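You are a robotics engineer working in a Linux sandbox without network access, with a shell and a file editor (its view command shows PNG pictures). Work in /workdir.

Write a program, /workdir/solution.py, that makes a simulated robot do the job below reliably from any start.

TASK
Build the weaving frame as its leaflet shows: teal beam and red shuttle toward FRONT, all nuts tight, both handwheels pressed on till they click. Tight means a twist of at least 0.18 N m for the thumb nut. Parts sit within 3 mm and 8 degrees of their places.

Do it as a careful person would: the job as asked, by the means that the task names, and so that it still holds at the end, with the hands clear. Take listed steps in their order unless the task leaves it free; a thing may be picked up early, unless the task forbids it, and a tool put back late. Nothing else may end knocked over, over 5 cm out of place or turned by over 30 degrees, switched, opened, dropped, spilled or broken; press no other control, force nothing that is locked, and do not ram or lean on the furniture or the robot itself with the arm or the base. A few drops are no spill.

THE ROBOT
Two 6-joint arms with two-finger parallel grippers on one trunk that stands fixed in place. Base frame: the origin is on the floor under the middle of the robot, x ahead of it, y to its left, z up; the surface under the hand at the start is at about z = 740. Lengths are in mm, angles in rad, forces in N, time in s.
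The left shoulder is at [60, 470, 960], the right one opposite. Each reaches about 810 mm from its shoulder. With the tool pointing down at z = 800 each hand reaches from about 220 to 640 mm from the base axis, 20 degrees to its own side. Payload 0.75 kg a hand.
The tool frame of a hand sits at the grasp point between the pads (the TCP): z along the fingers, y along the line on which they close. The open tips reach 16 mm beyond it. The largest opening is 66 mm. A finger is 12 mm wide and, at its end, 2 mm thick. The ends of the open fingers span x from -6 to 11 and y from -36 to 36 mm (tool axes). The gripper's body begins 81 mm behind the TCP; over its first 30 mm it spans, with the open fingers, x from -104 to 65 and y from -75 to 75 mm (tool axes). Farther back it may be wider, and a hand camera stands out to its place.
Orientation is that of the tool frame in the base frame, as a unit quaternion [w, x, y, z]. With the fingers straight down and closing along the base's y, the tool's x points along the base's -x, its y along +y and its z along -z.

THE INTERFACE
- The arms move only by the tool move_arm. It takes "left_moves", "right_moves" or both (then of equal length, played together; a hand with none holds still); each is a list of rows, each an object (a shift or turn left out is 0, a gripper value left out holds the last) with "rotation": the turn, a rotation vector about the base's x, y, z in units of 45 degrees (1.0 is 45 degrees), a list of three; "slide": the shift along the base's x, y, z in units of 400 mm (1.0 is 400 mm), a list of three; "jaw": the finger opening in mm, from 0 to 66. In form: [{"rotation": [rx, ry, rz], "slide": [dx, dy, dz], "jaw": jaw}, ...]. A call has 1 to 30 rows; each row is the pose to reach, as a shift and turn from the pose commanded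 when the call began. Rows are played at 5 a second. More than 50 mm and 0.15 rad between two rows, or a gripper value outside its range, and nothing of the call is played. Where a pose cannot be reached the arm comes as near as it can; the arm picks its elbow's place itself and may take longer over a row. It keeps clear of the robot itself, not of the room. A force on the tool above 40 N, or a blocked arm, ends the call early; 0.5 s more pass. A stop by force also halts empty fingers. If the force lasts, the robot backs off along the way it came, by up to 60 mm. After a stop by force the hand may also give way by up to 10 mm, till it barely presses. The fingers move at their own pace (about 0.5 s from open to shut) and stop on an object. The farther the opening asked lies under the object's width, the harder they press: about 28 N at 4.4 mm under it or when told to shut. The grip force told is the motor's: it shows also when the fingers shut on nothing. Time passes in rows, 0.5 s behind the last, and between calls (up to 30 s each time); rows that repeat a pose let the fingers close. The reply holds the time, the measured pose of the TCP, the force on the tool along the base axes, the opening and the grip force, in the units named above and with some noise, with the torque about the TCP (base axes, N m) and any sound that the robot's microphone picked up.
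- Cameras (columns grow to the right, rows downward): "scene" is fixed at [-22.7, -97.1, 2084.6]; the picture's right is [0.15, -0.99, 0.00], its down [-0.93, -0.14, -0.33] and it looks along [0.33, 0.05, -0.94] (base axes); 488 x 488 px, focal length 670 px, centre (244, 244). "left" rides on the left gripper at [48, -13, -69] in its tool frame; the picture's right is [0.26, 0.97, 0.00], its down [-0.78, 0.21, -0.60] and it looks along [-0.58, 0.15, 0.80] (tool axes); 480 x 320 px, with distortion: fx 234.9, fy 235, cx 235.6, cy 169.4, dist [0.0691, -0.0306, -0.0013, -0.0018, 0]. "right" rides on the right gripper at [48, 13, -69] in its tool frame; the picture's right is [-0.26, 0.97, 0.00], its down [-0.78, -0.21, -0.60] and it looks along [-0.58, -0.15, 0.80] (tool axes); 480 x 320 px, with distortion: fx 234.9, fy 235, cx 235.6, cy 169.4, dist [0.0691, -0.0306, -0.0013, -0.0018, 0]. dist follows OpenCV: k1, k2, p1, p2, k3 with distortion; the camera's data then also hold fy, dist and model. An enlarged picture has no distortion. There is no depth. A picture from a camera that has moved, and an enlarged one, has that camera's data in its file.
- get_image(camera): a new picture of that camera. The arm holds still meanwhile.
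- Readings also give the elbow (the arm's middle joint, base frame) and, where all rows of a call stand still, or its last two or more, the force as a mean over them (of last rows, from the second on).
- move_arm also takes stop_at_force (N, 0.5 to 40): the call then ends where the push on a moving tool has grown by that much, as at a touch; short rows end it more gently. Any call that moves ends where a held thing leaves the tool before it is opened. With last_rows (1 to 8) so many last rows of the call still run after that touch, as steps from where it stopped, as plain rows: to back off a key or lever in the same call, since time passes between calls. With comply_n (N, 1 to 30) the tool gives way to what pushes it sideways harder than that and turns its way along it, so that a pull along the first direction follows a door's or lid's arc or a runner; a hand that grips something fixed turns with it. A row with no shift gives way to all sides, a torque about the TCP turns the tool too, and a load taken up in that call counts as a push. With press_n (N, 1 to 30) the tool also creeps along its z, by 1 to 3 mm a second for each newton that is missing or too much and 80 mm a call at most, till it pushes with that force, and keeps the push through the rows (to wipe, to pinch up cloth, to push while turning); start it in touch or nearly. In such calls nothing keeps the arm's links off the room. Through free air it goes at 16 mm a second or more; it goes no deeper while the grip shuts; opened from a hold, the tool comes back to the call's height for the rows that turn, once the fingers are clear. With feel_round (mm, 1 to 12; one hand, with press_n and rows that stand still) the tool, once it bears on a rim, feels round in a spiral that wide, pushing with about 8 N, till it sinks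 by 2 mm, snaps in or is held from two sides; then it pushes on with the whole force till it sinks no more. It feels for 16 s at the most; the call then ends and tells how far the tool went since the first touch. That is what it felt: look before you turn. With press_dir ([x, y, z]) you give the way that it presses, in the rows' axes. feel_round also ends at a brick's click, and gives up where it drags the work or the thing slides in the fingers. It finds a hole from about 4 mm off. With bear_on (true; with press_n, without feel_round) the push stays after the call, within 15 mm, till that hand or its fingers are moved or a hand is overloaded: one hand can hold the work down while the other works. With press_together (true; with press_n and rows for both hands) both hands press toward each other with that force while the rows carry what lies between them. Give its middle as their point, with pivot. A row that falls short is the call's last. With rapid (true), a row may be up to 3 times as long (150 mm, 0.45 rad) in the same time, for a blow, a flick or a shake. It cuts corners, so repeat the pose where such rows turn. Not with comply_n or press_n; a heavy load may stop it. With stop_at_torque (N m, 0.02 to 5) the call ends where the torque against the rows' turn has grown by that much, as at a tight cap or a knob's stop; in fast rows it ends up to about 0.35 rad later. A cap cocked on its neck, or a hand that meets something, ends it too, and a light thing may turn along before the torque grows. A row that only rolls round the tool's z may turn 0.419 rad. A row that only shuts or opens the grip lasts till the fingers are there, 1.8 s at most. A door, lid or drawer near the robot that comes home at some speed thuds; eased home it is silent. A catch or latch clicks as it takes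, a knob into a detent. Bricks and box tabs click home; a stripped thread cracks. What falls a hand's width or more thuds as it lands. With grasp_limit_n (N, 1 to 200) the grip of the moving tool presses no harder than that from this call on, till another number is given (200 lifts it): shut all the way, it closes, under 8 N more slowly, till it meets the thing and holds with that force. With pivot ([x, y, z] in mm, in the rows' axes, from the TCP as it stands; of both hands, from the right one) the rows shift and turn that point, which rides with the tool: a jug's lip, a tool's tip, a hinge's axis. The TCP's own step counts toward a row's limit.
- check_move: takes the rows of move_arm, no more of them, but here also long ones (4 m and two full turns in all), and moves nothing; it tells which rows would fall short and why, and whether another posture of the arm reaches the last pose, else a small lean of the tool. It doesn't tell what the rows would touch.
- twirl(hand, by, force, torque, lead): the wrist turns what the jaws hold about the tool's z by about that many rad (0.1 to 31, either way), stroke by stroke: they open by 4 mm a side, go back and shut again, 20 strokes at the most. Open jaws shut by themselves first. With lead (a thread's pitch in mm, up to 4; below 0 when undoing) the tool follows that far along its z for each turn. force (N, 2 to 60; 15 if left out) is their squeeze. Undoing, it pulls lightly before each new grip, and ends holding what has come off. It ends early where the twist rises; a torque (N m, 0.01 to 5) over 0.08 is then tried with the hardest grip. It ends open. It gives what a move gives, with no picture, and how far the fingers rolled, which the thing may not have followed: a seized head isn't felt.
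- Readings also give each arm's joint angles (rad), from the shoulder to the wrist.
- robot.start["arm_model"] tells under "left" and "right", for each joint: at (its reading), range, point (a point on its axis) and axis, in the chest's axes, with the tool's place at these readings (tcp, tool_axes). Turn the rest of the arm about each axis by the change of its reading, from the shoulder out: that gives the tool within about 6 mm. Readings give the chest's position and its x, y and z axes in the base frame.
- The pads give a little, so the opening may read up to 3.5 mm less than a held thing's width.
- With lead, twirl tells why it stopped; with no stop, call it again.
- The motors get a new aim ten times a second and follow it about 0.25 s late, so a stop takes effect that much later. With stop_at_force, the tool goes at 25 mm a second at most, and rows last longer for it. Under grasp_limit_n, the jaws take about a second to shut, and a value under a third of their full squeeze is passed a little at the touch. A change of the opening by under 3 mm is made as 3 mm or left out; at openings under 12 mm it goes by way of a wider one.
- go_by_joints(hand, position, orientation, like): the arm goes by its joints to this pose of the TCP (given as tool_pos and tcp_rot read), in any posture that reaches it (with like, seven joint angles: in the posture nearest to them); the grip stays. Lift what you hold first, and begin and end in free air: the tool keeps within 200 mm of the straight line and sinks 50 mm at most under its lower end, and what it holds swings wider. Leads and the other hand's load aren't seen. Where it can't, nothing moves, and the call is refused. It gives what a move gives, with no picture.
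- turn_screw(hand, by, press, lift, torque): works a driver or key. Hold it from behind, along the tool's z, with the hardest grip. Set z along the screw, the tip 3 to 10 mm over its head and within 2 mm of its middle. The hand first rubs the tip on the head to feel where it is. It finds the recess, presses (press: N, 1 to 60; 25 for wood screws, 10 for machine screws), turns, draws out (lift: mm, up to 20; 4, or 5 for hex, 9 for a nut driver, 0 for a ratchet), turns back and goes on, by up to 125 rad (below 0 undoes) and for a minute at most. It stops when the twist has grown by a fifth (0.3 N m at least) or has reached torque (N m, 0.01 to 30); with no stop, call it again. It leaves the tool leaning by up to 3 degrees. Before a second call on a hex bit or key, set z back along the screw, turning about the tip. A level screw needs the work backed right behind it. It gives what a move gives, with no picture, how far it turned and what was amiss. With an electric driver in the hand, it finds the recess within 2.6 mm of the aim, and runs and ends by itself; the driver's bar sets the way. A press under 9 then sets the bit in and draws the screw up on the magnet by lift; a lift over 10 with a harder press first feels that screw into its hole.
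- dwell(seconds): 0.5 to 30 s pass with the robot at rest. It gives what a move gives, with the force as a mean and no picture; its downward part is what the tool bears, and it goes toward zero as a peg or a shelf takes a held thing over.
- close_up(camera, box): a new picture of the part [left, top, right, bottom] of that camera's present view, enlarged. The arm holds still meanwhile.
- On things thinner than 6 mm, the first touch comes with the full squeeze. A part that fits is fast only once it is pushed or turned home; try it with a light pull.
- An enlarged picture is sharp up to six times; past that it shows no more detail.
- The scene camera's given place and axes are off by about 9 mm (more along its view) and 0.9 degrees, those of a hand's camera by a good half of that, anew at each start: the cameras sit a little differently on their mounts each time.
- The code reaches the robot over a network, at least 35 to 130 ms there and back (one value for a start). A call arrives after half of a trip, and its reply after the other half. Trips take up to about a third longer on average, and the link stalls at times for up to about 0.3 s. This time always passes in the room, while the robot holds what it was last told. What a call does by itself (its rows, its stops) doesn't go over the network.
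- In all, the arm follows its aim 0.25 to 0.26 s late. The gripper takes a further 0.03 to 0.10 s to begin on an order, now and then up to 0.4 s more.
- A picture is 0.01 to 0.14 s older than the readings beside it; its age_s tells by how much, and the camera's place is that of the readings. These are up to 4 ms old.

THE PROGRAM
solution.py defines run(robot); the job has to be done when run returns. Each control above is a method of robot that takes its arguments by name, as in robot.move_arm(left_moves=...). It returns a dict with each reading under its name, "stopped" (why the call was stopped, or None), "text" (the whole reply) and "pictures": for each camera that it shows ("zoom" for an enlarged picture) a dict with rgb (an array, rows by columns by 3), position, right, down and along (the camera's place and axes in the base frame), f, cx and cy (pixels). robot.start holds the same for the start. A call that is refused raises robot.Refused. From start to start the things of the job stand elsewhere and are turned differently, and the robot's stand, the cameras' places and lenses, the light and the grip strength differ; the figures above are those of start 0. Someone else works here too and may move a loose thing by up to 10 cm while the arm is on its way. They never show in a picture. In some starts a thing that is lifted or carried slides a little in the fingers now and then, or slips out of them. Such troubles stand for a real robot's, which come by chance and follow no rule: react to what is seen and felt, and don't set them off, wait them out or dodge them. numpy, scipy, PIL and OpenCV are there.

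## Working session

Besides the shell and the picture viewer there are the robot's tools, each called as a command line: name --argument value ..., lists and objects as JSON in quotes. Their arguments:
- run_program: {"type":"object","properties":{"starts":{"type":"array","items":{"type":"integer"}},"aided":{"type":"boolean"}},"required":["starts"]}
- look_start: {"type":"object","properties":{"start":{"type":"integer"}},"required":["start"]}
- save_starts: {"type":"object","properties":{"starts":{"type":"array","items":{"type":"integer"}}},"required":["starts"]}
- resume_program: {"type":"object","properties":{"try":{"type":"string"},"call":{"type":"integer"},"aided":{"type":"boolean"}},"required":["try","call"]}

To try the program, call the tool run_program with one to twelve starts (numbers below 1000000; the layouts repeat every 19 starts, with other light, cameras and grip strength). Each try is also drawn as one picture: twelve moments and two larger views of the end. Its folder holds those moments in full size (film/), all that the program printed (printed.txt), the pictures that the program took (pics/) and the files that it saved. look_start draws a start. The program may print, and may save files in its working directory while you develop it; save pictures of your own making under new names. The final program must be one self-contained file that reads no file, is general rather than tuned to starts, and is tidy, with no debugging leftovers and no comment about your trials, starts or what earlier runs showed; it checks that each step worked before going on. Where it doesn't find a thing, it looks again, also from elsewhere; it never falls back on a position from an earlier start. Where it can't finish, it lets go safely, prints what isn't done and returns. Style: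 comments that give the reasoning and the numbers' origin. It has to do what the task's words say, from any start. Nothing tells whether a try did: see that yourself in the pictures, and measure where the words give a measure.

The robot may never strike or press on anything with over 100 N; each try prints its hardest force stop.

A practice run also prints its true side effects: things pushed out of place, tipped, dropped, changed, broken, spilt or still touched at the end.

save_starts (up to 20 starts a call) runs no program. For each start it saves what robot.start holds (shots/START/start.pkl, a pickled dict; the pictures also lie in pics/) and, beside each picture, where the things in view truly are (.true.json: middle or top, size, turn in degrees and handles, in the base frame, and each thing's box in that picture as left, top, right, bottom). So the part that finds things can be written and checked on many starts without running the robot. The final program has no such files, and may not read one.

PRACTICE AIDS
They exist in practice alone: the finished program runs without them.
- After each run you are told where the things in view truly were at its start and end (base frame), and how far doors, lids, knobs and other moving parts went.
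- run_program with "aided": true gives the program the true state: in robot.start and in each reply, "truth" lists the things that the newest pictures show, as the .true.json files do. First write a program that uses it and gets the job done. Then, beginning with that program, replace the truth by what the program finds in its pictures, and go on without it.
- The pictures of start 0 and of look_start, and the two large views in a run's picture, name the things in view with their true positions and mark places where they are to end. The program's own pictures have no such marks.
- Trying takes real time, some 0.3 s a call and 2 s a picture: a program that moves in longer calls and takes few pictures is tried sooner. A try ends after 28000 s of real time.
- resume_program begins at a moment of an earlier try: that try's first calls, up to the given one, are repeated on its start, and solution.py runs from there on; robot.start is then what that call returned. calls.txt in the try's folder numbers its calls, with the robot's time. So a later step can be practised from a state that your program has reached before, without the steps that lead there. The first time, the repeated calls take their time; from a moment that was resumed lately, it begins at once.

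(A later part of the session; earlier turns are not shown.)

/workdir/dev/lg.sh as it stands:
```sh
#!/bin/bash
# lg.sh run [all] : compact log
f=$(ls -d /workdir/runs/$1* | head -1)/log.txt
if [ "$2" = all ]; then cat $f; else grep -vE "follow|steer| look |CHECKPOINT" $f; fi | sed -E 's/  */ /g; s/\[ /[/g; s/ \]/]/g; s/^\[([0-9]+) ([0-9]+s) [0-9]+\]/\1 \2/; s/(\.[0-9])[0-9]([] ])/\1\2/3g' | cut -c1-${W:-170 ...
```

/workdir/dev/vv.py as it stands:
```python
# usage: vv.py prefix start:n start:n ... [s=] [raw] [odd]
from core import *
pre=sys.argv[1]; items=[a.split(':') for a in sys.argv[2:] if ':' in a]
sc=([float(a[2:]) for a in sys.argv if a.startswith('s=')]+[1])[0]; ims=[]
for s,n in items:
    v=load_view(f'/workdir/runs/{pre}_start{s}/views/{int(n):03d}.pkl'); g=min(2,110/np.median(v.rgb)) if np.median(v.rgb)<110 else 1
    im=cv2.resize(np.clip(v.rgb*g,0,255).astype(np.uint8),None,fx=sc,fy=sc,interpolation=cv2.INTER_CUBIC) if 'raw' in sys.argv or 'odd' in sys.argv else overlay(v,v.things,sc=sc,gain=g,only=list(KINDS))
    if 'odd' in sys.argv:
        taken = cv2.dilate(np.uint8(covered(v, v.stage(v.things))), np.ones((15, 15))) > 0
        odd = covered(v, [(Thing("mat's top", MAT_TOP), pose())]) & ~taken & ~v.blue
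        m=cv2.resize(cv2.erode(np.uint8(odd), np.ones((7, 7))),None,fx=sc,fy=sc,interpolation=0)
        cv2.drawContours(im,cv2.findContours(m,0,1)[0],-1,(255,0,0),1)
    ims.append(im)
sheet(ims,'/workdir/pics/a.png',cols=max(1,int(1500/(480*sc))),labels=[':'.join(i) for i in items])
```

run_program --starts '[112,113,114,115,116,117,118,119,120,121,122,123]'

```text
start 112: the program ran to its end; ended at 1665 s after 1095 calls; force stops 2, the hardest at 50 N; side effects: none; picture: runs/067_start112/film.png
truly, at the start (base frame, mm): frame base middle [415.0, -80.0, 790.0], turned -90.0 degrees; frame side middle [420.0, 75.0, 771.0], turned -91.0 degrees; frame side middle [420.0, 137.0, 771.0], turned -89.0 degrees; teal cloth beam middle [407.0, -332.0, 771.0], turned 0.0 degrees; cream warp beam middle [473.0, -332.0, 771.0], turned 0.0 degrees; bearing cap middle [435.0, 208.0, 760.0], turned -144.0 degrees; bearing cap middle [351.0, 309.0, 750.0], turned 99.0 degrees; bearing cap middle [454.0, 290.0, 751.0], turned 155.0 degrees; bearing cap middle [573.0, 267.0, 749.0], turned 17.0 degrees; heddle middle [528.0, -325.0, 796.0], turned -90.0 degrees; shed stick middle [352.0, -325.0, 773.0], turned -90.0 degrees; red stick shuttle middle [305.0, -325.0, 773.0], turned -90.0 degrees; handwheel middle [246.0, -230.0, 772.0], turned -161.0 degrees; handwheel middle [246.0, -300.0, 772.0], turned -161.0 degrees; thumb nut middle [255.0, 190.0, 757.0], turned -90.0 degrees; thumb nut middle [255.0, 128.0, 757.0], turned -90.0 degrees
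truly, at the end (base frame, mm): frame base middle [340.0, -38.0, 790.0], turned -84.0 degrees; frame side middle [334.0, 32.0, 787.0], turned -84.0 degrees; frame side middle [348.0, -107.0, 787.0], turned 96.0 degrees; teal cloth beam middle [276.0, -51.0, 796.0], turned 7.0 degrees; cream warp beam middle [407.0, -37.0, 796.0], turned -174.0 degrees; bearing cap middle [254.0, 23.0, 813.0], turned 96.0 degrees; bearing cap middle [269.0, -116.0, 813.0], turned 97.0 degrees; bearing cap middle [413.0, 40.0, 813.0], turned -83.0 degrees; bearing cap middle [427.0, -98.0, 813.0], turned -84.0 degrees; heddle middle [340.0, -37.0, 816.0], turned -84.0 degrees; shed stick middle [371.0, -33.0, 806.0], turned -84.0 degrees; red stick shuttle middle [311.0, -41.0, 806.0], turned 96.0 degrees; handwheel middle [416.0, -120.0, 796.0], turned 6.0 degrees; handwheel middle [285.0, -134.0, 796.0], turned -174.0 degrees; thumb nut middle [427.0, 42.0, 830.0], turned 1.0 degrees; thumb nut middle [238.0, 22.0, 830.0], turned -59.0 degrees
Trouble: the fingers shut to 0.0 mm on the nut.
The weaving frame is built.

start 113: the program ran to its end; ended at 1709 s after 1139 calls; force stops 0; side effects: none; picture: runs/067_start113/film.png
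truly, at the start (base frame, mm): frame base middle [415.0, -130.0, 790.0], turned -90.0 degrees; frame side middle [420.0, 25.0, 771.0], turned -91.0 degrees; frame side middle [420.0, 87.0, 771.0], turned -89.0 degrees; teal cloth beam middle [407.0, -382.0, 771.0], turned 0.0 degrees; cream warp beam middle [473.0, -382.0, 771.0], turned 0.0 degrees; bearing cap middle [343.0, 173.0, 760.0], turned -175.0 degrees; bearing cap middle [266.0, 244.0, 751.0], turned -142.0 degrees; bearing cap middle [385.0, 226.0, 754.0], turned 172.0 degrees; bearing cap middle [511.0, 177.0, 760.0], turned 0.0 degrees; heddle middle [528.0, -375.0, 796.0], turned -90.0 degrees; shed stick middle [352.0, -375.0, 773.0], turned -90.0 degrees; red stick shuttle middle [305.0, -375.0, 773.0], turned -90.0 degrees; handwheel middle [246.0, -280.0, 772.0], turned -161.0 degrees; handwheel middle [246.0, -350.0, 772.0], turned -161.0 degrees; thumb nut middle [271.0, 121.0, 757.0], turned -159.0 degrees; thumb nut middle [255.0, 78.0, 757.0], turned -90.0 degrees
truly, at the end (base frame, mm): frame base middle [355.0, -112.0, 790.0], turned -115.0 degrees; frame side middle [325.0, -176.0, 787.0], turned -116.0 degrees; frame side middle [385.0, -50.0, 787.0], turned -115.0 degrees; teal cloth beam middle [293.0, -90.0, 796.0], turned -24.0 degrees; cream warp beam middle [412.0, -146.0, 796.0], turned -24.0 degrees; bearing cap middle [312.0, -16.0, 813.0], turned 65.0 degrees; bearing cap middle [253.0, -142.0, 813.0], turned 64.0 degrees; bearing cap middle [457.0, -84.0, 813.0], turned -115.0 degrees; bearing cap middle [397.0, -209.0, 813.0], turned -116.0 degrees; heddle middle [355.0, -113.0, 816.0], turned -115.0 degrees; shed stick middle [382.0, -126.0, 806.0], turned 65.0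 degrees; red stick shuttle middle [328.0, -100.0, 806.0], turned -115.0 degrees; handwheel middle [377.0, -222.0, 796.0], turned 155.0 degrees; handwheel middle [257.0, -166.0, 796.0], turned 155.0 degrees; thumb nut middle [298.0, -9.0, 830.0], turned -73.0 degrees; thumb nut middle [239.0, -135.0, 830.0], turned 116.0 degrees
Trouble: a nut is not on its stud.
The weaving frame is built.

start 114: the program ran to its end; ended at 1985 s after 1308 calls; force stops 0; side effects: none; picture: runs/067_start114/film.png
truly, at the start (base frame, mm): frame base middle [515.0, -30.0, 790.0], turned -90.0 degrees; frame side middle [520.0, 125.0, 771.0], turned -91.0 degrees; frame side middle [520.0, 187.0, 771.0], turned -89.0 degrees; teal cloth beam middle [507.0, -282.0, 771.0], turned 0.0 degrees; cream warp beam middle [573.0, -282.0, 771.0], turned 0.0 degrees; bearing cap middle [462.0, 250.0, 760.0], turned 6.0 degrees; bearing cap middle [563.0, 340.0, 754.0], turned 9.0 degrees; bearing cap middle [549.0, 87.0, 756.0], turned -85.0 degrees; bearing cap middle [611.0, 277.0, 760.0], turned 0.0 degrees; heddle middle [628.0, -275.0, 796.0], turned -90.0 degrees; shed stick middle [452.0, -275.0, 773.0], turned -90.0 degrees; red stick shuttle middle [405.0, -275.0, 773.0], turned -90.0 degrees; handwheel middle [346.0, -180.0, 772.0], turned -161.0 degrees; handwheel middle [346.0, -250.0, 772.0], turned -161.0 degrees; thumb nut middle [355.0, 240.0, 757.0], turned -90.0 degrees; thumb nut middle [355.0, 178.0, 757.0], turned -90.0 degrees
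truly, at the end (base frame, mm): frame base middle [404.0, -12.0, 790.0], turned -178.0 degrees; frame side middle [474.0, -10.0, 787.0], turned -178.0 degrees; frame side middle [334.0, -14.0, 787.0], turned -178.0 degrees; teal cloth beam middle [396.0, 53.0, 796.0], turned 92.0 degrees; cream warp beam middle [401.0, -78.0, 796.0], turned 92.0 degrees; bearing cap middle [332.0, 66.0, 813.0], turned 2.0 degrees; bearing cap middle [477.0, -90.0, 813.0], turned -178.0 degrees; bearing cap middle [338.0, -94.0, 813.0], turned -178.0 degrees; bearing cap middle [471.0, 70.0, 813.0], turned 1.0 degrees; heddle middle [403.0, -12.0, 816.0], turned -178.0 degrees; shed stick middle [406.0, -42.0, 806.0], turned 2.0 degrees; red stick shuttle middle [404.0, 18.0, 806.0], turned -178.0 degrees; handwheel middle [317.0, -81.0, 796.0], turned -88.0 degrees; handwheel middle [312.0, 51.0, 796.0], turned -88.0 degrees; thumb nut middle [470.0, 86.0, 830.0], turned 176.0 degrees; thumb nut middle [331.0, 81.0, 830.0], turned -129.0 degrees
Trouble: the nut is not where it was.
Trouble: the shuttle does not sit in its place.
Trouble: the fingers shut to 0.0 mm on the shuttle.
The weaving frame is built.

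start 115: the program ran to its end; ended at 2178 s after 1396 calls; force stops 0; side effects: none; picture: runs/067_start115/film.png
truly, at the start (base frame, mm): frame base middle [534.0, -102.0, 790.0], turned 5.0 degrees; frame side middle [520.0, 75.0, 771.0], turned -91.0 degrees; frame side middle [520.0, 137.0, 771.0], turned -89.0 degrees; teal cloth beam middle [507.0, -332.0, 771.0], turned 0.0 degrees; cream warp beam middle [573.0, -332.0, 771.0], turned 0.0 degrees; bearing cap middle [380.0, 290.0, 754.0], turned 29.0 degrees; bearing cap middle [510.0, 196.0, 760.0], turned -24.0 degrees; bearing cap middle [585.0, 289.0, 751.0], turned 166.0 degrees; bearing cap middle [648.0, 196.0, 755.0], turned 75.0 degrees; heddle middle [628.0, -325.0, 796.0], turned -90.0 degrees; shed stick middle [452.0, -325.0, 773.0], turned -90.0 degrees; red stick shuttle middle [405.0, -325.0, 773.0], turned -90.0 degrees; handwheel middle [346.0, -230.0, 772.0], turned -161.0 degrees; handwheel middle [346.0, -300.0, 772.0], turned -161.0 degrees; thumb nut middle [355.0, 190.0, 757.0], turned -90.0 degrees; thumb nut middle [355.0, 128.0, 757.0], turned -90.0 degrees
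truly, at the end (base frame, mm): frame base middle [425.0, -91.0, 790.0], turned 91.0 degrees; frame side middle [427.0, -161.0, 787.0], turned -90.0 degrees; frame side middle [424.0, -21.0, 787.0], turned -89.0 degrees; teal cloth beam middle [492.0, -83.0, 796.0], turned -178.0 degrees; cream warp beam middle [360.0, -84.0, 796.0], turned -178.0 degrees; bearing cap middle [507.0, -159.0, 813.0], turned -91.0 degrees; bearing cap middle [346.0, -161.0, 813.0], turned 90.0 degrees; bearing cap middle [344.0, -20.0, 813.0], turned 93.0 degrees; bearing cap middle [504.0, -20.0, 813.0], turned -89.0 degrees; heddle middle [425.0, -91.0, 816.0], turned -89.0 degrees; shed stick middle [396.0, -91.0, 806.0], turned -89.0 degrees; red stick shuttle middle [455.0, -91.0, 806.0], turned 91.0 degrees; handwheel middle [490.0, 1.0, 796.0], turned -179.0 degrees; handwheel middle [358.0, -1.0, 796.0], turned 1.0 degrees; thumb nut middle [330.0, -21.0, 830.0], turned -125.0 degrees; thumb nut middle [331.0, -161.0, 830.0], turned 174.0 degrees
Trouble: no free way for the left arm.
Trouble: the nut is not where it was.
Trouble: the wheel does not click on its stub.
The weaving frame is built.

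start 116: the program ran to its end; ended at 1723 s after 1203 calls; force stops 0; side effects: none; picture: runs/067_start116/film.png
truly, at the start (base frame, mm): frame base middle [465.0, -30.0, 790.0], turned -90.0 degrees; frame side middle [470.0, 125.0, 771.0], turned -91.0 degrees; frame side middle [470.0, 187.0, 771.0], turned -89.0 degrees; teal cloth beam middle [457.0, -282.0, 771.0], turned 0.0 degrees; cream warp beam middle [523.0, -282.0, 771.0], turned 0.0 degrees; bearing cap middle [361.0, 225.0, 756.0], turned -96.0 degrees; bearing cap middle [460.0, 250.0, 760.0], turned -23.0 degrees; bearing cap middle [321.0, 301.0, 756.0], turned 165.0 degrees; bearing cap middle [566.0, 316.0, 759.0], turned 114.0 degrees; heddle middle [578.0, -275.0, 796.0], turned -90.0 degrees; shed stick middle [402.0, -275.0, 773.0], turned -90.0 degrees; red stick shuttle middle [355.0, -275.0, 773.0], turned -90.0 degrees; handwheel middle [296.0, -180.0, 772.0], turned -161.0 degrees; handwheel middle [296.0, -250.0, 772.0], turned -161.0 degrees; thumb nut middle [305.0, 240.0, 757.0], turned -90.0 degrees; thumb nut middle [305.0, 178.0, 757.0], turned -90.0 degrees
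truly, at the end (base frame, mm): frame base middle [390.0, 46.0, 790.0], turned -87.0 degrees; frame side middle [387.0, 116.0, 787.0], turned -87.0 degrees; frame side middle [395.0, -23.0, 787.0], turned -87.0 degrees; teal cloth beam middle [325.0, 36.0, 796.0], turned 5.0 degrees; cream warp beam middle [457.0, 44.0, 796.0], turned 4.0 degrees; bearing cap middle [475.0, -18.0, 813.0], turned -88.0 degrees; bearing cap middle [307.0, 111.0, 813.0], turned 92.0 degrees; bearing cap middle [467.0, 120.0, 813.0], turned -87.0 degrees; bearing cap middle [315.0, -28.0, 813.0], turned 93.0 degrees; heddle middle [391.0, 46.0, 816.0], turned -87.0 degrees; shed stick middle [421.0, 48.0, 806.0], turned -87.0 degrees; red stick shuttle middle [361.0, 44.0, 806.0], turned 93.0 degrees; handwheel middle [331.0, -47.0, 796.0], turned -176.0 degrees; handwheel middle [462.0, -39.0, 796.0], turned 3.0 degrees; thumb nut middle [481.0, 122.0, 830.0], turned 114.0 degrees; thumb nut middle [291.0, 111.0, 830.0], turned 118.0 degrees
The weaving frame is built.

start 117: the program ran to its end; ended at 2076 s after 1291 calls; force stops 0; side effects: none; picture: runs/067_start117/film.png
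truly, at the start (base frame, mm): frame base middle [515.0, -30.0, 790.0], turned -90.0 degrees; frame side middle [520.0, 125.0, 771.0], turned -91.0 degrees; frame side middle [520.0, 187.0, 771.0], turned -89.0 degrees; teal cloth beam middle [507.0, -282.0, 771.0], turned 0.0 degrees; cream warp beam middle [573.0, -282.0, 771.0], turned 0.0 degrees; bearing cap middle [378.0, 342.0, 751.0], turned -151.0 degrees; bearing cap middle [544.0, 243.0, 760.0], turned 17.0 degrees; bearing cap middle [391.0, 282.0, 756.0], turned -104.0 degrees; bearing cap middle [651.0, 244.0, 752.0], turned 120.0 degrees; heddle middle [628.0, -275.0, 796.0], turned -90.0 degrees; shed stick middle [452.0, -275.0, 773.0], turned -90.0 degrees; red stick shuttle middle [405.0, -275.0, 773.0], turned -90.0 degrees; handwheel middle [346.0, -180.0, 772.0], turned -161.0 degrees; handwheel middle [346.0, -250.0, 772.0], turned -161.0 degrees; thumb nut middle [355.0, 240.0, 757.0], turned -90.0 degrees; thumb nut middle [354.0, 193.0, 757.0], turned -90.0 degrees
truly, at the end (base frame, mm): frame base middle [408.0, 7.0, 790.0], turned 179.0 degrees; frame side middle [478.0, 5.0, 787.0], turned 179.0 degrees; frame side middle [337.0, 9.0, 787.0], turned 179.0 degrees; teal cloth beam middle [404.0, 73.0, 796.0], turned 89.0 degrees; cream warp beam middle [400.0, -59.0, 796.0], turned -90.0 degrees; bearing cap middle [337.0, -71.0, 813.0], turned 177.0 degrees; bearing cap middle [479.0, 85.0, 813.0], turned -1.0 degrees; bearing cap middle [341.0, 88.0, 813.0], turned 1.0 degrees; bearing cap middle [476.0, -74.0, 813.0], turned 179.0 degrees; heddle middle [408.0, 6.0, 816.0], turned 179.0 degrees; shed stick middle [408.0, -23.0, 806.0], turned -1.0 degrees; red stick shuttle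 middle [409.0, 37.0, 806.0], turned -1.0 degrees; handwheel middle [317.0, -57.0, 796.0], turned -91.0 degrees; handwheel middle [320.0, 75.0, 796.0], turned -91.0 degrees; thumb nut middle [336.0, -87.0, 830.0], turned 80.0 degrees; thumb nut middle [340.0, 103.0, 830.0], turned 117.0 degrees
Trouble: no free way for the left arm.
Trouble: the side does not show in the hand.
Trouble: the left arm was held up on its way.
The weaving frame is built.

start 118: the program ran to its end; ended at 1904 s after 1262 calls; force stops 0; side effects: none; picture: runs/067_start118/film.png
truly, at the start (base frame, mm): frame base middle [415.0, -80.0, 790.0], turned -90.0 degrees; frame side middle [500.0, 177.0, 771.0], turned -87.0 degrees; frame side middle [420.0, 137.0, 771.0], turned -89.0 degrees; teal cloth beam middle [407.0, -332.0, 771.0], turned 0.0 degrees; cream warp beam middle [473.0, -332.0, 771.0], turned 0.0 degrees; bearing cap middle [260.0, 315.0, 750.0], turned 141.0 degrees; bearing cap middle [351.0, 215.0, 756.0], turned -88.0 degrees; bearing cap middle [376.0, 276.0, 754.0], turned 174.0 degrees; bearing cap middle [542.0, 263.0, 757.0], turned 25.0 degrees; heddle middle [528.0, -325.0, 796.0], turned -90.0 degrees; shed stick middle [352.0, -325.0, 773.0], turned -90.0 degrees; red stick shuttle middle [305.0, -325.0, 773.0], turned -90.0 degrees; handwheel middle [246.0, -230.0, 772.0], turned -161.0 degrees; handwheel middle [246.0, -300.0, 772.0], turned -161.0 degrees; thumb nut middle [274.0, 201.0, 757.0], turned 126.0 degrees; thumb nut middle [255.0, 128.0, 757.0], turned -90.0 degrees
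truly, at the end (base frame, mm): frame base middle [340.0, -38.0, 790.0], turned -86.0 degrees; frame side middle [335.0, 32.0, 787.0], turned -85.0 degrees; frame side middle [345.0, -108.0, 787.0], turned -86.0 degrees; teal cloth beam middle [274.0, -49.0, 796.0], turned 6.0 degrees; cream warp beam middle [406.0, -40.0, 796.0], turned 6.0 degrees; bearing cap middle [424.0, -102.0, 813.0], turned -86.0 degrees; bearing cap middle [265.0, -113.0, 813.0], turned 95.0 degrees; bearing cap middle [415.0, 37.0, 813.0], turned -84.0 degrees; bearing cap middle [255.0, 25.0, 813.0], turned 95.0 degrees; heddle middle [340.0, -37.0, 816.0], turned -86.0 degrees; shed stick middle [369.0, -37.0, 806.0], turned -86.0 degrees; red stick shuttle middle [310.0, -41.0, 806.0], turned 94.0 degrees; handwheel middle [412.0, -123.0, 796.0], turned 4.0 degrees; handwheel middle [281.0, -132.0, 796.0], turned -176.0 degrees; thumb nut middle [240.0, 25.0, 830.0], turned 158.0 degrees; thumb nut middle [429.0, 39.0, 830.0], turned -92.0 degrees
Trouble: the nut is not where it was.
The weaving frame is built.

start 119: the program ran to its end; ended at 1903 s after 1202 calls; force stops 0; side effects: none; picture: runs/067_start119/film.png
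truly, at the start (base frame, mm): frame base middle [515.0, 20.0, 790.0], turned -90.0 degrees; frame side middle [520.0, 175.0, 771.0], turned -91.0 degrees; frame side middle [520.0, 237.0, 771.0], turned -89.0 degrees; teal cloth beam middle [507.0, -232.0, 771.0], turned 0.0 degrees; cream warp beam middle [573.0, -232.0, 771.0], turned 0.0 degrees; bearing cap middle [379.0, 399.0, 752.0], turned -1.0 degrees; bearing cap middle [480.0, 372.0, 759.0], turned 132.0 degrees; bearing cap middle [604.0, 391.0, 750.0], turned -94.0 degrees; bearing cap middle [676.0, 301.0, 750.0], turned 11.0 degrees; heddle middle [628.0, -225.0, 796.0], turned -90.0 degrees; shed stick middle [452.0, -225.0, 773.0], turned -90.0 degrees; red stick shuttle middle [405.0, -225.0, 773.0], turned -90.0 degrees; handwheel middle [346.0, -130.0, 772.0], turned -161.0 degrees; handwheel middle [346.0, -200.0, 772.0], turned -161.0 degrees; thumb nut middle [355.0, 290.0, 757.0], turned -90.0 degrees; thumb nut middle [355.0, 240.0, 757.0], turned -135.0 degrees
truly, at the end (base frame, mm): frame base middle [421.0, 21.0, 790.0], turned -173.0 degrees; frame side middle [490.0, 30.0, 787.0], turned -173.0 degrees; frame side middle [351.0, 13.0, 787.0], turned -173.0 degrees; teal cloth beam middle [407.0, 86.0, 796.0], turned -82.0 degrees; cream warp beam middle [422.0, -45.0, 796.0], turned -83.0 degrees; bearing cap middle [499.0, -49.0, 813.0], turned -173.0 degrees; bearing cap middle [480.0, 109.0, 813.0], turned 7.0 degrees; bearing cap middle [342.0, 92.0, 813.0], turned 7.0 degrees; bearing cap middle [362.0, -67.0, 813.0], turned -174.0 degrees; heddle middle [420.0, 22.0, 816.0], turned -173.0 degrees; shed stick middle [424.0, -9.0, 806.0], turned 7.0 degrees; red stick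 shuttle middle [417.0, 51.0, 806.0], turned 7.0 degrees; handwheel middle [339.0, -55.0, 796.0], turned -83.0 degrees; handwheel middle [324.0, 76.0, 796.0], turned -83.0 degrees; thumb nut middle [479.0, 124.0, 830.0], turned 142.0 degrees; thumb nut middle [340.0, 107.0, 830.0], turned 106.0 degrees
Trouble: the cap lies otherwise than planned for.
Trouble: as it lies in the hand, the cap cannot be set down as planned.
The weaving frame is built.

start 120: the program ran to its end; ended at 2072 s after 1356 calls; force stops 0; side effects: none; picture: runs/067_start120/film.png
truly, at the start (base frame, mm): frame base middle [515.0, -80.0, 790.0], turned -90.0 degrees; frame side middle [505.0, 43.0, 771.0], turned -84.0 degrees; frame side middle [520.0, 137.0, 771.0], turned -89.0 degrees; teal cloth beam middle [507.0, -332.0, 771.0], turned 0.0 degrees; cream warp beam middle [573.0, -332.0, 771.0], turned 0.0 degrees; bearing cap middle [358.0, 299.0, 747.0], turned 88.0 degrees; bearing cap middle [504.0, 223.0, 756.0], turned -86.0 degrees; bearing cap middle [490.0, 306.0, 750.0], turned 115.0 degrees; bearing cap middle [611.0, 227.0, 760.0], turned 0.0 degrees; heddle middle [628.0, -325.0, 796.0], turned -90.0 degrees; shed stick middle [452.0, -325.0, 773.0], turned -90.0 degrees; red stick shuttle middle [405.0, -325.0, 773.0], turned -90.0 degrees; handwheel middle [346.0, -230.0, 772.0], turned -161.0 degrees; handwheel middle [346.0, -300.0, 772.0], turned -161.0 degrees; thumb nut middle [364.0, 197.0, 757.0], turned -123.0 degrees; thumb nut middle [355.0, 128.0, 757.0], turned -90.0 degrees
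truly, at the end (base frame, mm): frame base middle [405.0, 12.0, 790.0], turned 177.0 degrees; frame side middle [335.0, 16.0, 787.0], turned 177.0 degrees; frame side middle [474.0, 8.0, 787.0], turned 177.0 degrees; teal cloth beam middle [402.0, 79.0, 796.0], turned -92.0 degrees; cream warp beam middle [395.0, -53.0, 796.0], turned -92.0 degrees; bearing cap middle [339.0, 96.0, 813.0], turned -2.0 degrees; bearing cap middle [470.0, -72.0, 813.0], turned 178.0 degrees; bearing cap middle [331.0, -64.0, 813.0], turned 176.0 degrees; bearing cap middle [479.0, 88.0, 813.0], turned -2.0 degrees; heddle middle [404.0, 12.0, 816.0], turned 177.0 degrees; shed stick middle [403.0, -18.0, 806.0], turned -3.0 degrees; red stick shuttle middle [406.0, 42.0, 806.0], turned -3.0 degrees; handwheel middle [319.0, 83.0, 796.0], turned -92.0 degrees; handwheel middle [312.0, -49.0, 796.0], turned -93.0 degrees; thumb nut middle [340.0, 111.0, 830.0], turned 103.0 degrees; thumb nut middle [469.0, -86.0, 830.0], turned -12.0 degrees
The weaving frame is built.

start 121: the program ran to its end; ended at 1815 s after 1222 calls; force stops 0; side effects: none; picture: runs/067_start121/film.png
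truly, at the start (base frame, mm): frame base middle [453.0, 2.0, 790.0], turned 92.0 degrees; frame side middle [470.0, 175.0, 771.0], turned -91.0 degrees; frame side middle [453.0, 220.0, 771.0], turned 93.0 degrees; teal cloth beam middle [457.0, -232.0, 771.0], turned 0.0 degrees; cream warp beam middle [523.0, -232.0, 771.0], turned 0.0 degrees; bearing cap middle [304.0, 348.0, 756.0], turned 74.0 degrees; bearing cap middle [426.0, 366.0, 759.0], turned 104.0 degrees; bearing cap middle [518.0, 275.0, 756.0], turned 96.0 degrees; bearing cap middle [587.0, 300.0, 760.0], turned 32.0 degrees; heddle middle [578.0, -225.0, 796.0], turned -90.0 degrees; shed stick middle [402.0, -225.0, 773.0], turned -90.0 degrees; red stick shuttle middle [355.0, -225.0, 773.0], turned -90.0 degrees; handwheel middle [296.0, -130.0, 772.0], turned -161.0 degrees; handwheel middle [296.0, -200.0, 772.0], turned -161.0 degrees; thumb nut middle [305.0, 290.0, 757.0], turned -90.0 degrees; thumb nut middle [301.0, 243.0, 757.0], turned 119.0 degrees
truly, at the end (base frame, mm): frame base middle [369.0, 29.0, 790.0], turned -92.0 degrees; frame side middle [367.0, -40.0, 787.0], turned 88.0 degrees; frame side middle [371.0, 99.0, 787.0], turned -92.0 degrees; teal cloth beam middle [303.0, 24.0, 796.0], turned 178.0 degrees; cream warp beam middle [435.0, 21.0, 796.0], turned 179.0 degrees; bearing cap middle [291.0, 101.0, 813.0], turned 87.0 degrees; bearing cap middle [287.0, -39.0, 813.0], turned 87.0 degrees; bearing cap middle [451.0, 96.0, 813.0], turned -93.0 degrees; bearing cap middle [447.0, -42.0, 813.0], turned -94.0 degrees; heddle middle [369.0, 29.0, 816.0], turned -92.0 degrees; shed stick middle [399.0, 28.0, 806.0], turned 88.0 degrees; red stick shuttle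 middle [339.0, 31.0, 806.0], turned 88.0 degrees; handwheel middle [301.0, -59.0, 796.0], turned -1.0 degrees; handwheel middle [433.0, -62.0, 796.0], turned -1.0 degrees; thumb nut middle [272.0, -38.0, 830.0], turned 21.0 degrees; thumb nut middle [462.0, -44.0, 830.0], turned -167.0 degrees
The weaving frame is built.

start 122: the program ran to its end; ended at 2246 s after 1244 calls; force stops 0; side effects: none; picture: runs/067_start122/film.png
truly, at the start (base frame, mm): frame base middle [415.0, 20.0, 790.0], turned -90.0 degrees; frame side middle [420.0, 175.0, 771.0], turned -91.0 degrees; frame side middle [420.0, 237.0, 771.0], turned -89.0 degrees; teal cloth beam middle [407.0, -232.0, 771.0], turned 0.0 degrees; cream warp beam middle [473.0, -232.0, 771.0], turned 0.0 degrees; bearing cap middle [320.0, 298.0, 760.0], turned -103.0 degrees; bearing cap middle [397.0, 361.0, 760.0], turned 168.0 degrees; bearing cap middle [523.0, 290.0, 759.0], turned -51.0 degrees; heddle middle [528.0, -225.0, 796.0], turned -90.0 degrees; shed stick middle [352.0, -225.0, 773.0], turned -90.0 degrees; red stick shuttle middle [305.0, -225.0, 773.0], turned -90.0 degrees; handwheel middle [246.0, -130.0, 772.0], turned -161.0 degrees; handwheel middle [246.0, -200.0, 772.0], turned -161.0 degrees; thumb nut middle [255.0, 290.0, 757.0], turned -90.0 degrees; thumb nut middle [255.0, 228.0, 757.0], turned -90.0 degrees; thumb nut middle [255.0, 166.0, 757.0], turned -90.0 degrees
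truly, at the end (base frame, mm): frame base middle [352.0, 36.0, 790.0], turned -103.0 degrees; frame side middle [368.0, 104.0, 787.0], turned 77.0 degrees; frame side middle [336.0, -32.0, 787.0], turned 77.0 degrees; teal cloth beam middle [286.0, 45.0, 796.0], turned -12.0 degrees; cream warp beam middle [414.0, 14.0, 796.0], turned -12.0 degrees; bearing cap middle [258.0, -14.0, 813.0], turned 77.0 degrees; bearing cap middle [414.0, -50.0, 813.0], turned -103.0 degrees; bearing cap middle [446.0, 84.0, 813.0], turned -101.0 degrees; bearing cap middle [290.0, 121.0, 813.0], turned 77.0 degrees; heddle middle [352.0, 36.0, 816.0], turned -104.0 degrees; shed stick middle [382.0, 29.0, 806.0], turned -104.0 degrees; red stick shuttle middle [323.0, 43.0, 806.0], turned 76.0 degrees; handwheel middle [267.0, -36.0, 796.0], turned 167.0 degrees; handwheel middle [395.0, -68.0, 796.0], turned -13.0 degrees; thumb nut middle [461.0, 82.0, 830.0], turned 15.0 degrees; thumb nut middle [276.0, 125.0, 830.0], turned -21.0 degrees
Trouble: not to be found: cap.
The weaving frame is built.

start 123: the program ran to its end; ended at 1732 s after 1114 calls; force stops 0; side effects: none; picture: runs/067_start123/film.png
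truly, at the start (base frame, mm): frame base middle [500.0, 31.0, 790.0], turned 180.0 degrees; frame side middle [470.0, 185.0, 771.0], turned -92.0 degrees; frame side middle [471.0, 247.0, 771.0], turned -90.0 degrees; teal cloth beam middle [452.0, -222.0, 771.0], turned 0.0 degrees; cream warp beam middle [518.0, -222.0, 771.0], turned 0.0 degrees; bearing cap middle [379.0, 313.0, 760.0], turned -175.0 degrees; bearing cap middle [438.0, 409.0, 747.0], turned -89.0 degrees; bearing cap middle [458.0, 337.0, 760.0], turned -4.0 degrees; bearing cap middle [590.0, 327.0, 759.0], turned 114.0 degrees; heddle middle [573.0, -217.0, 796.0], turned -91.0 degrees; shed stick middle [397.0, -214.0, 773.0], turned -91.0 degrees; red stick shuttle middle [350.0, -214.0, 773.0], turned -91.0 degrees; handwheel middle [292.0, -118.0, 772.0], turned -162.0 degrees; handwheel middle [291.0, -188.0, 772.0], turned -162.0 degrees; thumb nut middle [325.0, 290.0, 757.0], turned 90.0 degrees; thumb nut middle [306.0, 240.0, 757.0], turned -91.0 degrees
truly, at the end (base frame, mm): frame base middle [393.0, 67.0, 790.0], turned -157.0 degrees; frame side middle [328.0, 39.0, 787.0], turned -157.0 degrees; frame side middle [457.0, 95.0, 787.0], turned -156.0 degrees; teal cloth beam middle [361.0, 125.0, 796.0], turned 114.0 degrees; cream warp beam middle [414.0, 4.0, 796.0], turned 114.0 degrees; bearing cap middle [425.0, 168.0, 813.0], turned 23.0 degrees; bearing cap middle [489.0, 22.0, 813.0], turned -157.0 degrees; bearing cap middle [297.0, 112.0, 813.0], turned 23.0 degrees; bearing cap middle [362.0, -34.0, 813.0], turned -159.0 degrees; heddle middle [392.0, 67.0, 816.0], turned -157.0 degrees; shed stick middle [403.0, 39.0, 806.0], turned 23.0 degrees; red stick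 shuttle middle [381.0, 95.0, 806.0], turned 23.0 degrees; handwheel middle [337.0, -29.0, 796.0], turned 114.0 degrees; handwheel middle [285.0, 92.0, 796.0], turned 114.0 degrees; thumb nut middle [366.0, -48.0, 830.0], turned -107.0 degrees; thumb nut middle [419.0, 182.0, 830.0], turned 76.0 degrees
The weaving frame is built.
```

```bash
cd /workdir/dev; python stats.py 067 2>&1 | cut -c1-220 | tail -40; grep -c RESURVEYED ../runs/067_*/log.txt | tr '\n' ' '; W=200 ./lg.sh 067_start112 | grep -nE "force|TROUBLE|MOVE" | grep -v torque | cut -c1-220
```

```text
112 side2 nut~ drag side~ side2 beam3 beam3 cap2 cap2 cap~ cap2 cap~ cap~ cap2 nut2 nut2 nut2 nut! nut2 wheel wheel heddl3 shed3 shutt3
113 side3 side4 beam3 beam4 cap2 cap2 nut~ drag cap~ cap2 cap~ cap2 nut2! nut2 nut2 nut2 wheel wheel heddl3 shed4 shutt3
114 side2 nut~ nut~ drag drag side2 beam3 beam3 cap2 cap2 cap2 drag cap2 nut2 nut2 drag nut~ nut3 nut~! nut~ nut2 wheel wheel heddl3 shutt3! shutt! shed3 shutt3
115 side! side2 nut~! nut~ nut~ drag side2 beam3 beam3 cap3 cap2 cap2 drag drag cap~ cap~ cap2 nut2 nut2 nut2 nut~ nut2 wheel drag wheel~ wheel! drag drag wheel heddl3 shutt3 shed3
116 side2 nut~ nut~ side~ side2 beam4 beam3 cap2 cap2 cap2 drag cap2 nut2 nut2 nut2 drag nut2 wheel wheel heddl3 shutt5 shed3
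117 side! side! side2 nut~ nut~ drag side2 beam3 beam3 cap! cap2 cap2 drag drag drag cap2 cap~ cap2 nut2 nut2 nut~ nut4 nut~ nut2 wheel wheel heddl3 shed3 shutt3
118 side2 nut~ drag side~ side2 beam3 beam3 cap2! cap2 cap2 cap~ cap~ cap2 nut2 nut! nut2 nut2 nut~ nut2 wheel wheel heddl3 shutt5 shed4
119 side2 side2 beam4 beam3 cap2 cap2 cap! cap! nut~ nut~ drag cap2 drag drag drag cap~ cap2 nut2 nut2 nut2 nut2 wheel drag wheel heddl3 shed3 shutt3
120 side2 nut~ nut~ nut~ drag side2 beam3 beam3 cap2 drag cap2 drag cap2 drag cap~ cap~ cap~ cap~ cap2 nut2 nut2 nut~ nut2 nut~ nut2 wheel wheel heddl5 shed3 shutt3
121 side2 side2 beam4 beam3 cap2 cap2 cap2 nut~ nut~ drag cap2 nut2 nut2 drag nut2 drag drag drag nut2 wheel drag wheel heddl3 shutt2 shed4
122 side2 side3 beam4 beam3 cap2 cap2! cap2 nut~ drag cap~ cap~ cap2 nut2 nut2 nut2 nut~ nut2 wheel wheel heddl3 shutt3 shed3
123 side2 side2 beam3 nut~ drag beam3 cap2 cap2 cap2 cap3 nut2 nut2 nut2 drag nut~ nut2 drag wheel wheel heddl3 shed3 shutt3
{'side': (27, 49, 57), 'nut~': (32, 32, 38), 'drag': (38, 36, 98), 'side~': (3, 36, 43), 'beam': (24, 43, 60), 'cap': (51, 50, 94), 'cap~': (17, 30, 34), 'nut': (50, 158, 412), 'wheel': (25, 66, 178), 'heddl': (12, 61, 9
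../runs/067_start112/log.txt:0 ../runs/067_start113/log.txt:0 ../runs/067_start114/log.txt:0 ../runs/067_start115/log.txt:0 ../runs/067_start116/log.txt:0 ../runs/067_start117/log.txt:0 ../runs/067_start118/log.txt:1 ../runs/067_start119/log.txt:0 ../runs/067_start120/log.txt:0 ../runs/067_start121/log.txt:0 ../runs/067_start122/log.txt:1 ../runs/067_start123/log.txt:0 27:63 108s MOVE side left 2.18 to [0. 70.] lean [0.26 0. -0.9]
47:97 161s MOVE nut right 2.2 to [-118.73 -291.07 0.0] lean [0.2 0. -0.9]
81:145 231s MOVE side left 4.38 to [-11.13 40.6 15.9] lean [0.2 0. -0.9]
91:165 267s MOVE side right 2.19 to [0. -70.] lean [-0.26 0. -0.9]
108:193 303s MOVE teal beam right 2.2 to [-66. 0.] lean [0. 0.26 -0.97]
128:228 336s MOVE cream beam right 2.31 to [66. 0.] lean [0. 0.26 -0.9]
149:265 371s MOVE cap left 2.21 to [-95. 70.] lean [0.26 0. -0.9]
166:296 406s MOVE cap left 2.24 to [95. 70.] lean [0. 0. -1.]
183:335 457s MOVE cap left 11.12 to [146.05 187.2 10.] lean [0. -1. -0.]
193:354 487s MOVE cap left 7.57 to [-95. -70.] lean [0. -0.62 -0.7]
210:389 534s MOVE cap left 14.15 to [70.23 243.1 10.] lean [0. 0.6 0.7]
220:409 573s MOVE cap left 9.11 to [-32.74 237.9 10.] lean [-0.2 0.9 0.]
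230:426 596s MOVE cap left 5.84 to [95. -70.] lean [0. 0.71 -0.7]
247:467 642s MOVE nut left 2.83 to [-95. 70.] lean [0. 0. -1.]
284:551 785s MOVE nut right 3.02 to [-95. -70.] lean [0. 0. -1.]
321:642 949s MOVE nut left 2.98 to [95. 70.] lean [0. 0. -1.]
359:741 1112s MOVE nut right 2.91 to [95. -70.] lean [0. 0. -1.]
362:747 1122s >> 'stopped in row 1 (right hand): the force on the tool passed its limit at 50 N (the readings are from after the stop); the commanded pose is now the measured one' stopped in row 1 (right 
363:749 1124s >> 'stopped in row 1 (right hand): the force on the tool passed its limit at 44 N (the readings are from after the stop); the commanded pose is now the measured one' stopped in row 1 (right 
367:755 1131s TROUBLE the fingers shut to 0.0 mm on the nut 
376:765 1146s MOVE nut right 3.63 to [95. -70.] lean [0. 0. -1.]
414:855 1299s MOVE wheel right 3.25 to [66. -89.] lean [0. 0.26 -0.9]
434:888 1359s MOVE wheel right 4.14 to [-66. -89.] lean [0. 0.26 -0.9]
453:919 1412s MOVE heddle right 2.19 to [0. 0.] lean [0. -0.26 -0.9]
478:965 1472s MOVE shed stick right 2.92 to [30. 0.] lean [0. 0. -1.]
504:1013 1549s MOVE shuttle right 2.92 to [-30. 0.] lean [0. 0. -1.]
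```

View /workdir/runs/067_start112/film.png

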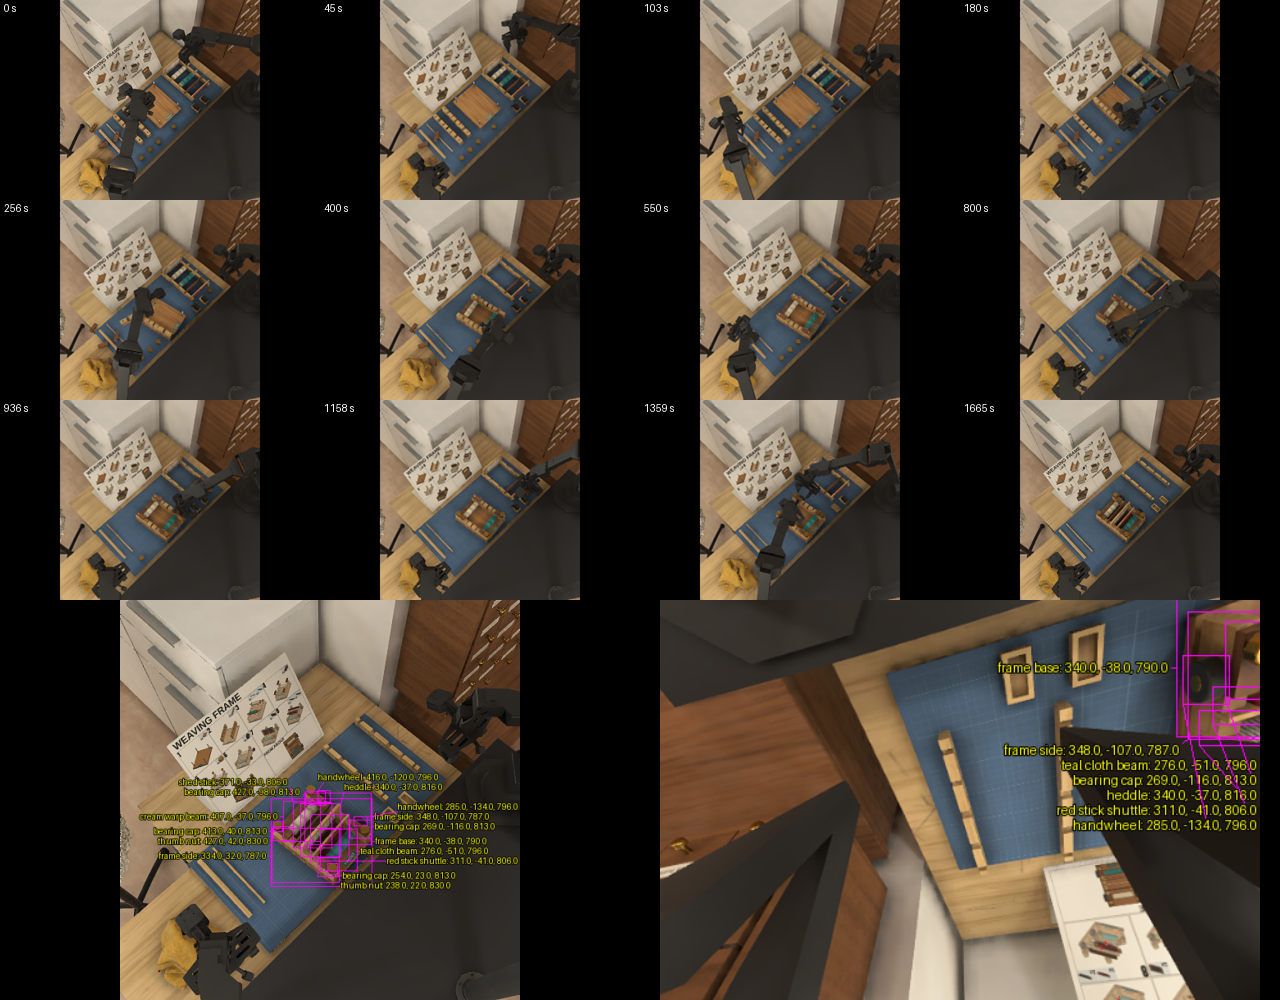

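```bash
cd /workdir/dev; W=230 ./lg.sh 067_start112 all | awk '$1>=741 && $1<=770' | cut -c1-260; python vv.py 067 112:$(W=230 ./lg.sh 067_start112 all | awk '$1>=741 && $1<=746' | grep -o '#[0-9]*' | head -1 | tr -d '#') s=1.5
```

```text
741 1112s follow left 6 [2.65 -2.55 5.5 -14.9 -13.6 -0.0] [0.6 -0.6 -1.4]
741 1112s CHECKPOINT 741
741 1112s MOVE nut right 2.91 to [95. -70.] lean [0. 0. -1.]
742 1116s follow left 16 [1.33 0.45 1.4 -3.2 -0.7 0.2] [1.6 -3.0 0.6]
743 1119s follow right 9 [-0.62 -3.56 -0.9 -5.9 3.6 -10.7] [0.7 0.9 0.8]
744 1119s #126 look right True [0.3 -0.3 -0. 2.5 0.4 -0.1] 1 0.59
744 1119s measure nut 1 tries 3 0.7 [-0.09 -0.13 0.1 -4.2 0.7 -0.0]
744 1119s odd 0.0
745 1120s follow right 5 [-1.91 3.78 -1.4 2. -2.2 3.8] [-0.8 -4.8 15.3]
745 1120s steer [-1.89 3.74 -5.4 2. -2.2 3.8] [13.3 1.0 1.7 -1.6 -12.3 18.7] [-0.8 -4.8 15.3]
746 1121s steer [-2.21 6.83 -6.6 0.8 -4.4 9.7] [28.1 10.9 -1.4 24.6 -18.6 1.4] [-0.7 -11.5 28.0]
747 1122s >> 'stopped in row 1 (right hand): the force on the tool passed its limit at 50 N (the readings are from after the stop); the commanded pose is now the measured one' stopped in row 1 (right hand): the force on the tool p
747 1122s steer [-2.94 8.71 -7.3 -7.5 -5.7 11.8] [7.1 -8.5 -8.9 4.5 -3.1 1.6] [-0.3 -3.1 6.7]
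748 1124s steer [-2.99 4.57 -6.7 -30.0 -6.9 5.7] [10.1 14.4 -9.2 24.5 -18.8 -15.4] [-4.2 -9.4 25.8]
749 1124s >> 'stopped in row 1 (right hand): the force on the tool passed its limit at 44 N (the readings are from after the stop); the commanded pose is now the measured one' stopped in row 1 (right hand): the force on the tool p
749 1124s reached [-4.14 -4.72 -6.9]
750 1126s follow right 5 [0.67 1.55 0.5 -2.4 -0.0 7.4] [0.8 -0.2 1.9]
750 1126s steer [0.67 1.43 -3.4 -2.4 -0.0 7.4] [3.5 -3.3 -8.3 -2.9 -2.4 6.] [0.8 -0.2 1.9]
751 1127s steer [1.62 1.85 -4.1 -0.1 -4.4 6.8] [3.4 -4.1 -9.1 4.8 -8.8 -5.7] [0.6 -0.4 0.7]
752 1128s steer [1.78 1.42 -2.4 -1.8 -6.3 -2.9] [3.4 -1.8 -9. 6.4 -18.6 -2.0] [-3.0 -3.3 9.7]
753 1129s steer [1.24 2.46 -1.1 -1.7 -5.8 -7.7] [8.1 1.2 -9.4 10.8 -27.4 5.6] [-3.0 -6.9 19.3]
754 1130s reached [1.14 -2.13 -1.1]
755 1131s gripped 0.0 25.5
755 1131s TROUBLE the fingers shut to 0.0 mm on the nut 
755 1131s CHECKPOINT 755
759 1136s follow right 5 [1.53 1.41 -0.3 4.6 -3.5 5.2] [-0.1 -0.2 -3.1]
760 1140s follow right 16 [2.73 1.3 1.89 9.2 -2.6 -12.6] [-3.1 -5.0 -2.1]
761 1140s #127 look right True [0.2 0.1 0. -1.4 0.6 0.4] 1 0.58
761 1140s frame 0.83 [-0.04 0.1 0.9 6.9 7.0 2.3]
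761 1140s measure base 12 tries 0 0.84 [-0.11 -0.0 -0.0 0.0 0.5 -3.3]
762 1143s follow right 12 [-1.88 -1.62 -1.4 -5.8 5.3 -2.3] [2.8 1.2 -0.]
763 1143s #128 look right True [0.1 -0.4 -0.1 1.3 -0.8 0.5] 1 0.6
763 1143s measure shuttle 1 tries 0 0.79 [-0.02 -0.3 -0.2 -4.4 -13.3 -2.7]
763 1143s measure shed stick 1 tries 0 0.9 [0.15 0.43 -0.0 -4.1 -9.8 -4.8]
763 1143s measure wheel 1 tries 6 0.62 [0.11 0.9 0.1 -42.8 0.2 4.6]
763 1143s measure nut 1 tries 6 0.02 [-0.06 -0.1 -0.0 0.7 -0.3 0.0]
764 1146s follow right 13 [1.28 1.85 0.8 2.7 -2.0 -0.2] [0.5 -0.8 1.6]
765 1146s #129 look right True [-0. -0. -0.1 0.1 -1. 0.3] 0 0.58
765 1146s measure nut 1 tries 30 0.03 [-0.08 -0.1 -0.0 1.1 -0.6 0.0]
765 1146s found nut 0.79 [-124.2 -253.3 8.4] [-0. 0.01 1.] 1
765 1146s CHECKPOINT 765
765 1146s MOVE nut right 3.63 to [95. -70.] lean [0. 0. -1.]
766 1150s follow right 10 [-1.3 -1.74 0.33 -0.2 2.5 -5.7] [-2.5 -1.8 1.6]
767 1150s #130 look right True [0.1 -0.1 0.3 -1.3 1. 0.6] 1 0.58
767 1150s measure nut 1 tries 5 0.66 [0.17 -0.4 0.2 13.0 -0.9 0.0]
767 1150s odd 0.0
768 1152s follow right 5 [0.06 -1.2 -0.61 -2.8 2.2 5.4] [0. 1.0 2.1]
768 1152s steer [0.05 -1.23 -4.6 -2.8 2.2 5.4] [-4.0 -3.4 -1. 3.3 -2.4 -6.] [0. 1.0 2.1]
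769 1153s steer [0.19 -0.13 -4.1 -0.3 -1.5 5.1] [-0.5 -5.4 -1.2 -4.6 -1.1 1.1] [0.7 0.9 1.3]
770 1154s steer [-0.19 0.73 -2.0 0.9 -2.8 2.3] [2.9 -4.4 -1.1 -5.3 -3.4 4.4] [0.1 0.4 0.7]
```

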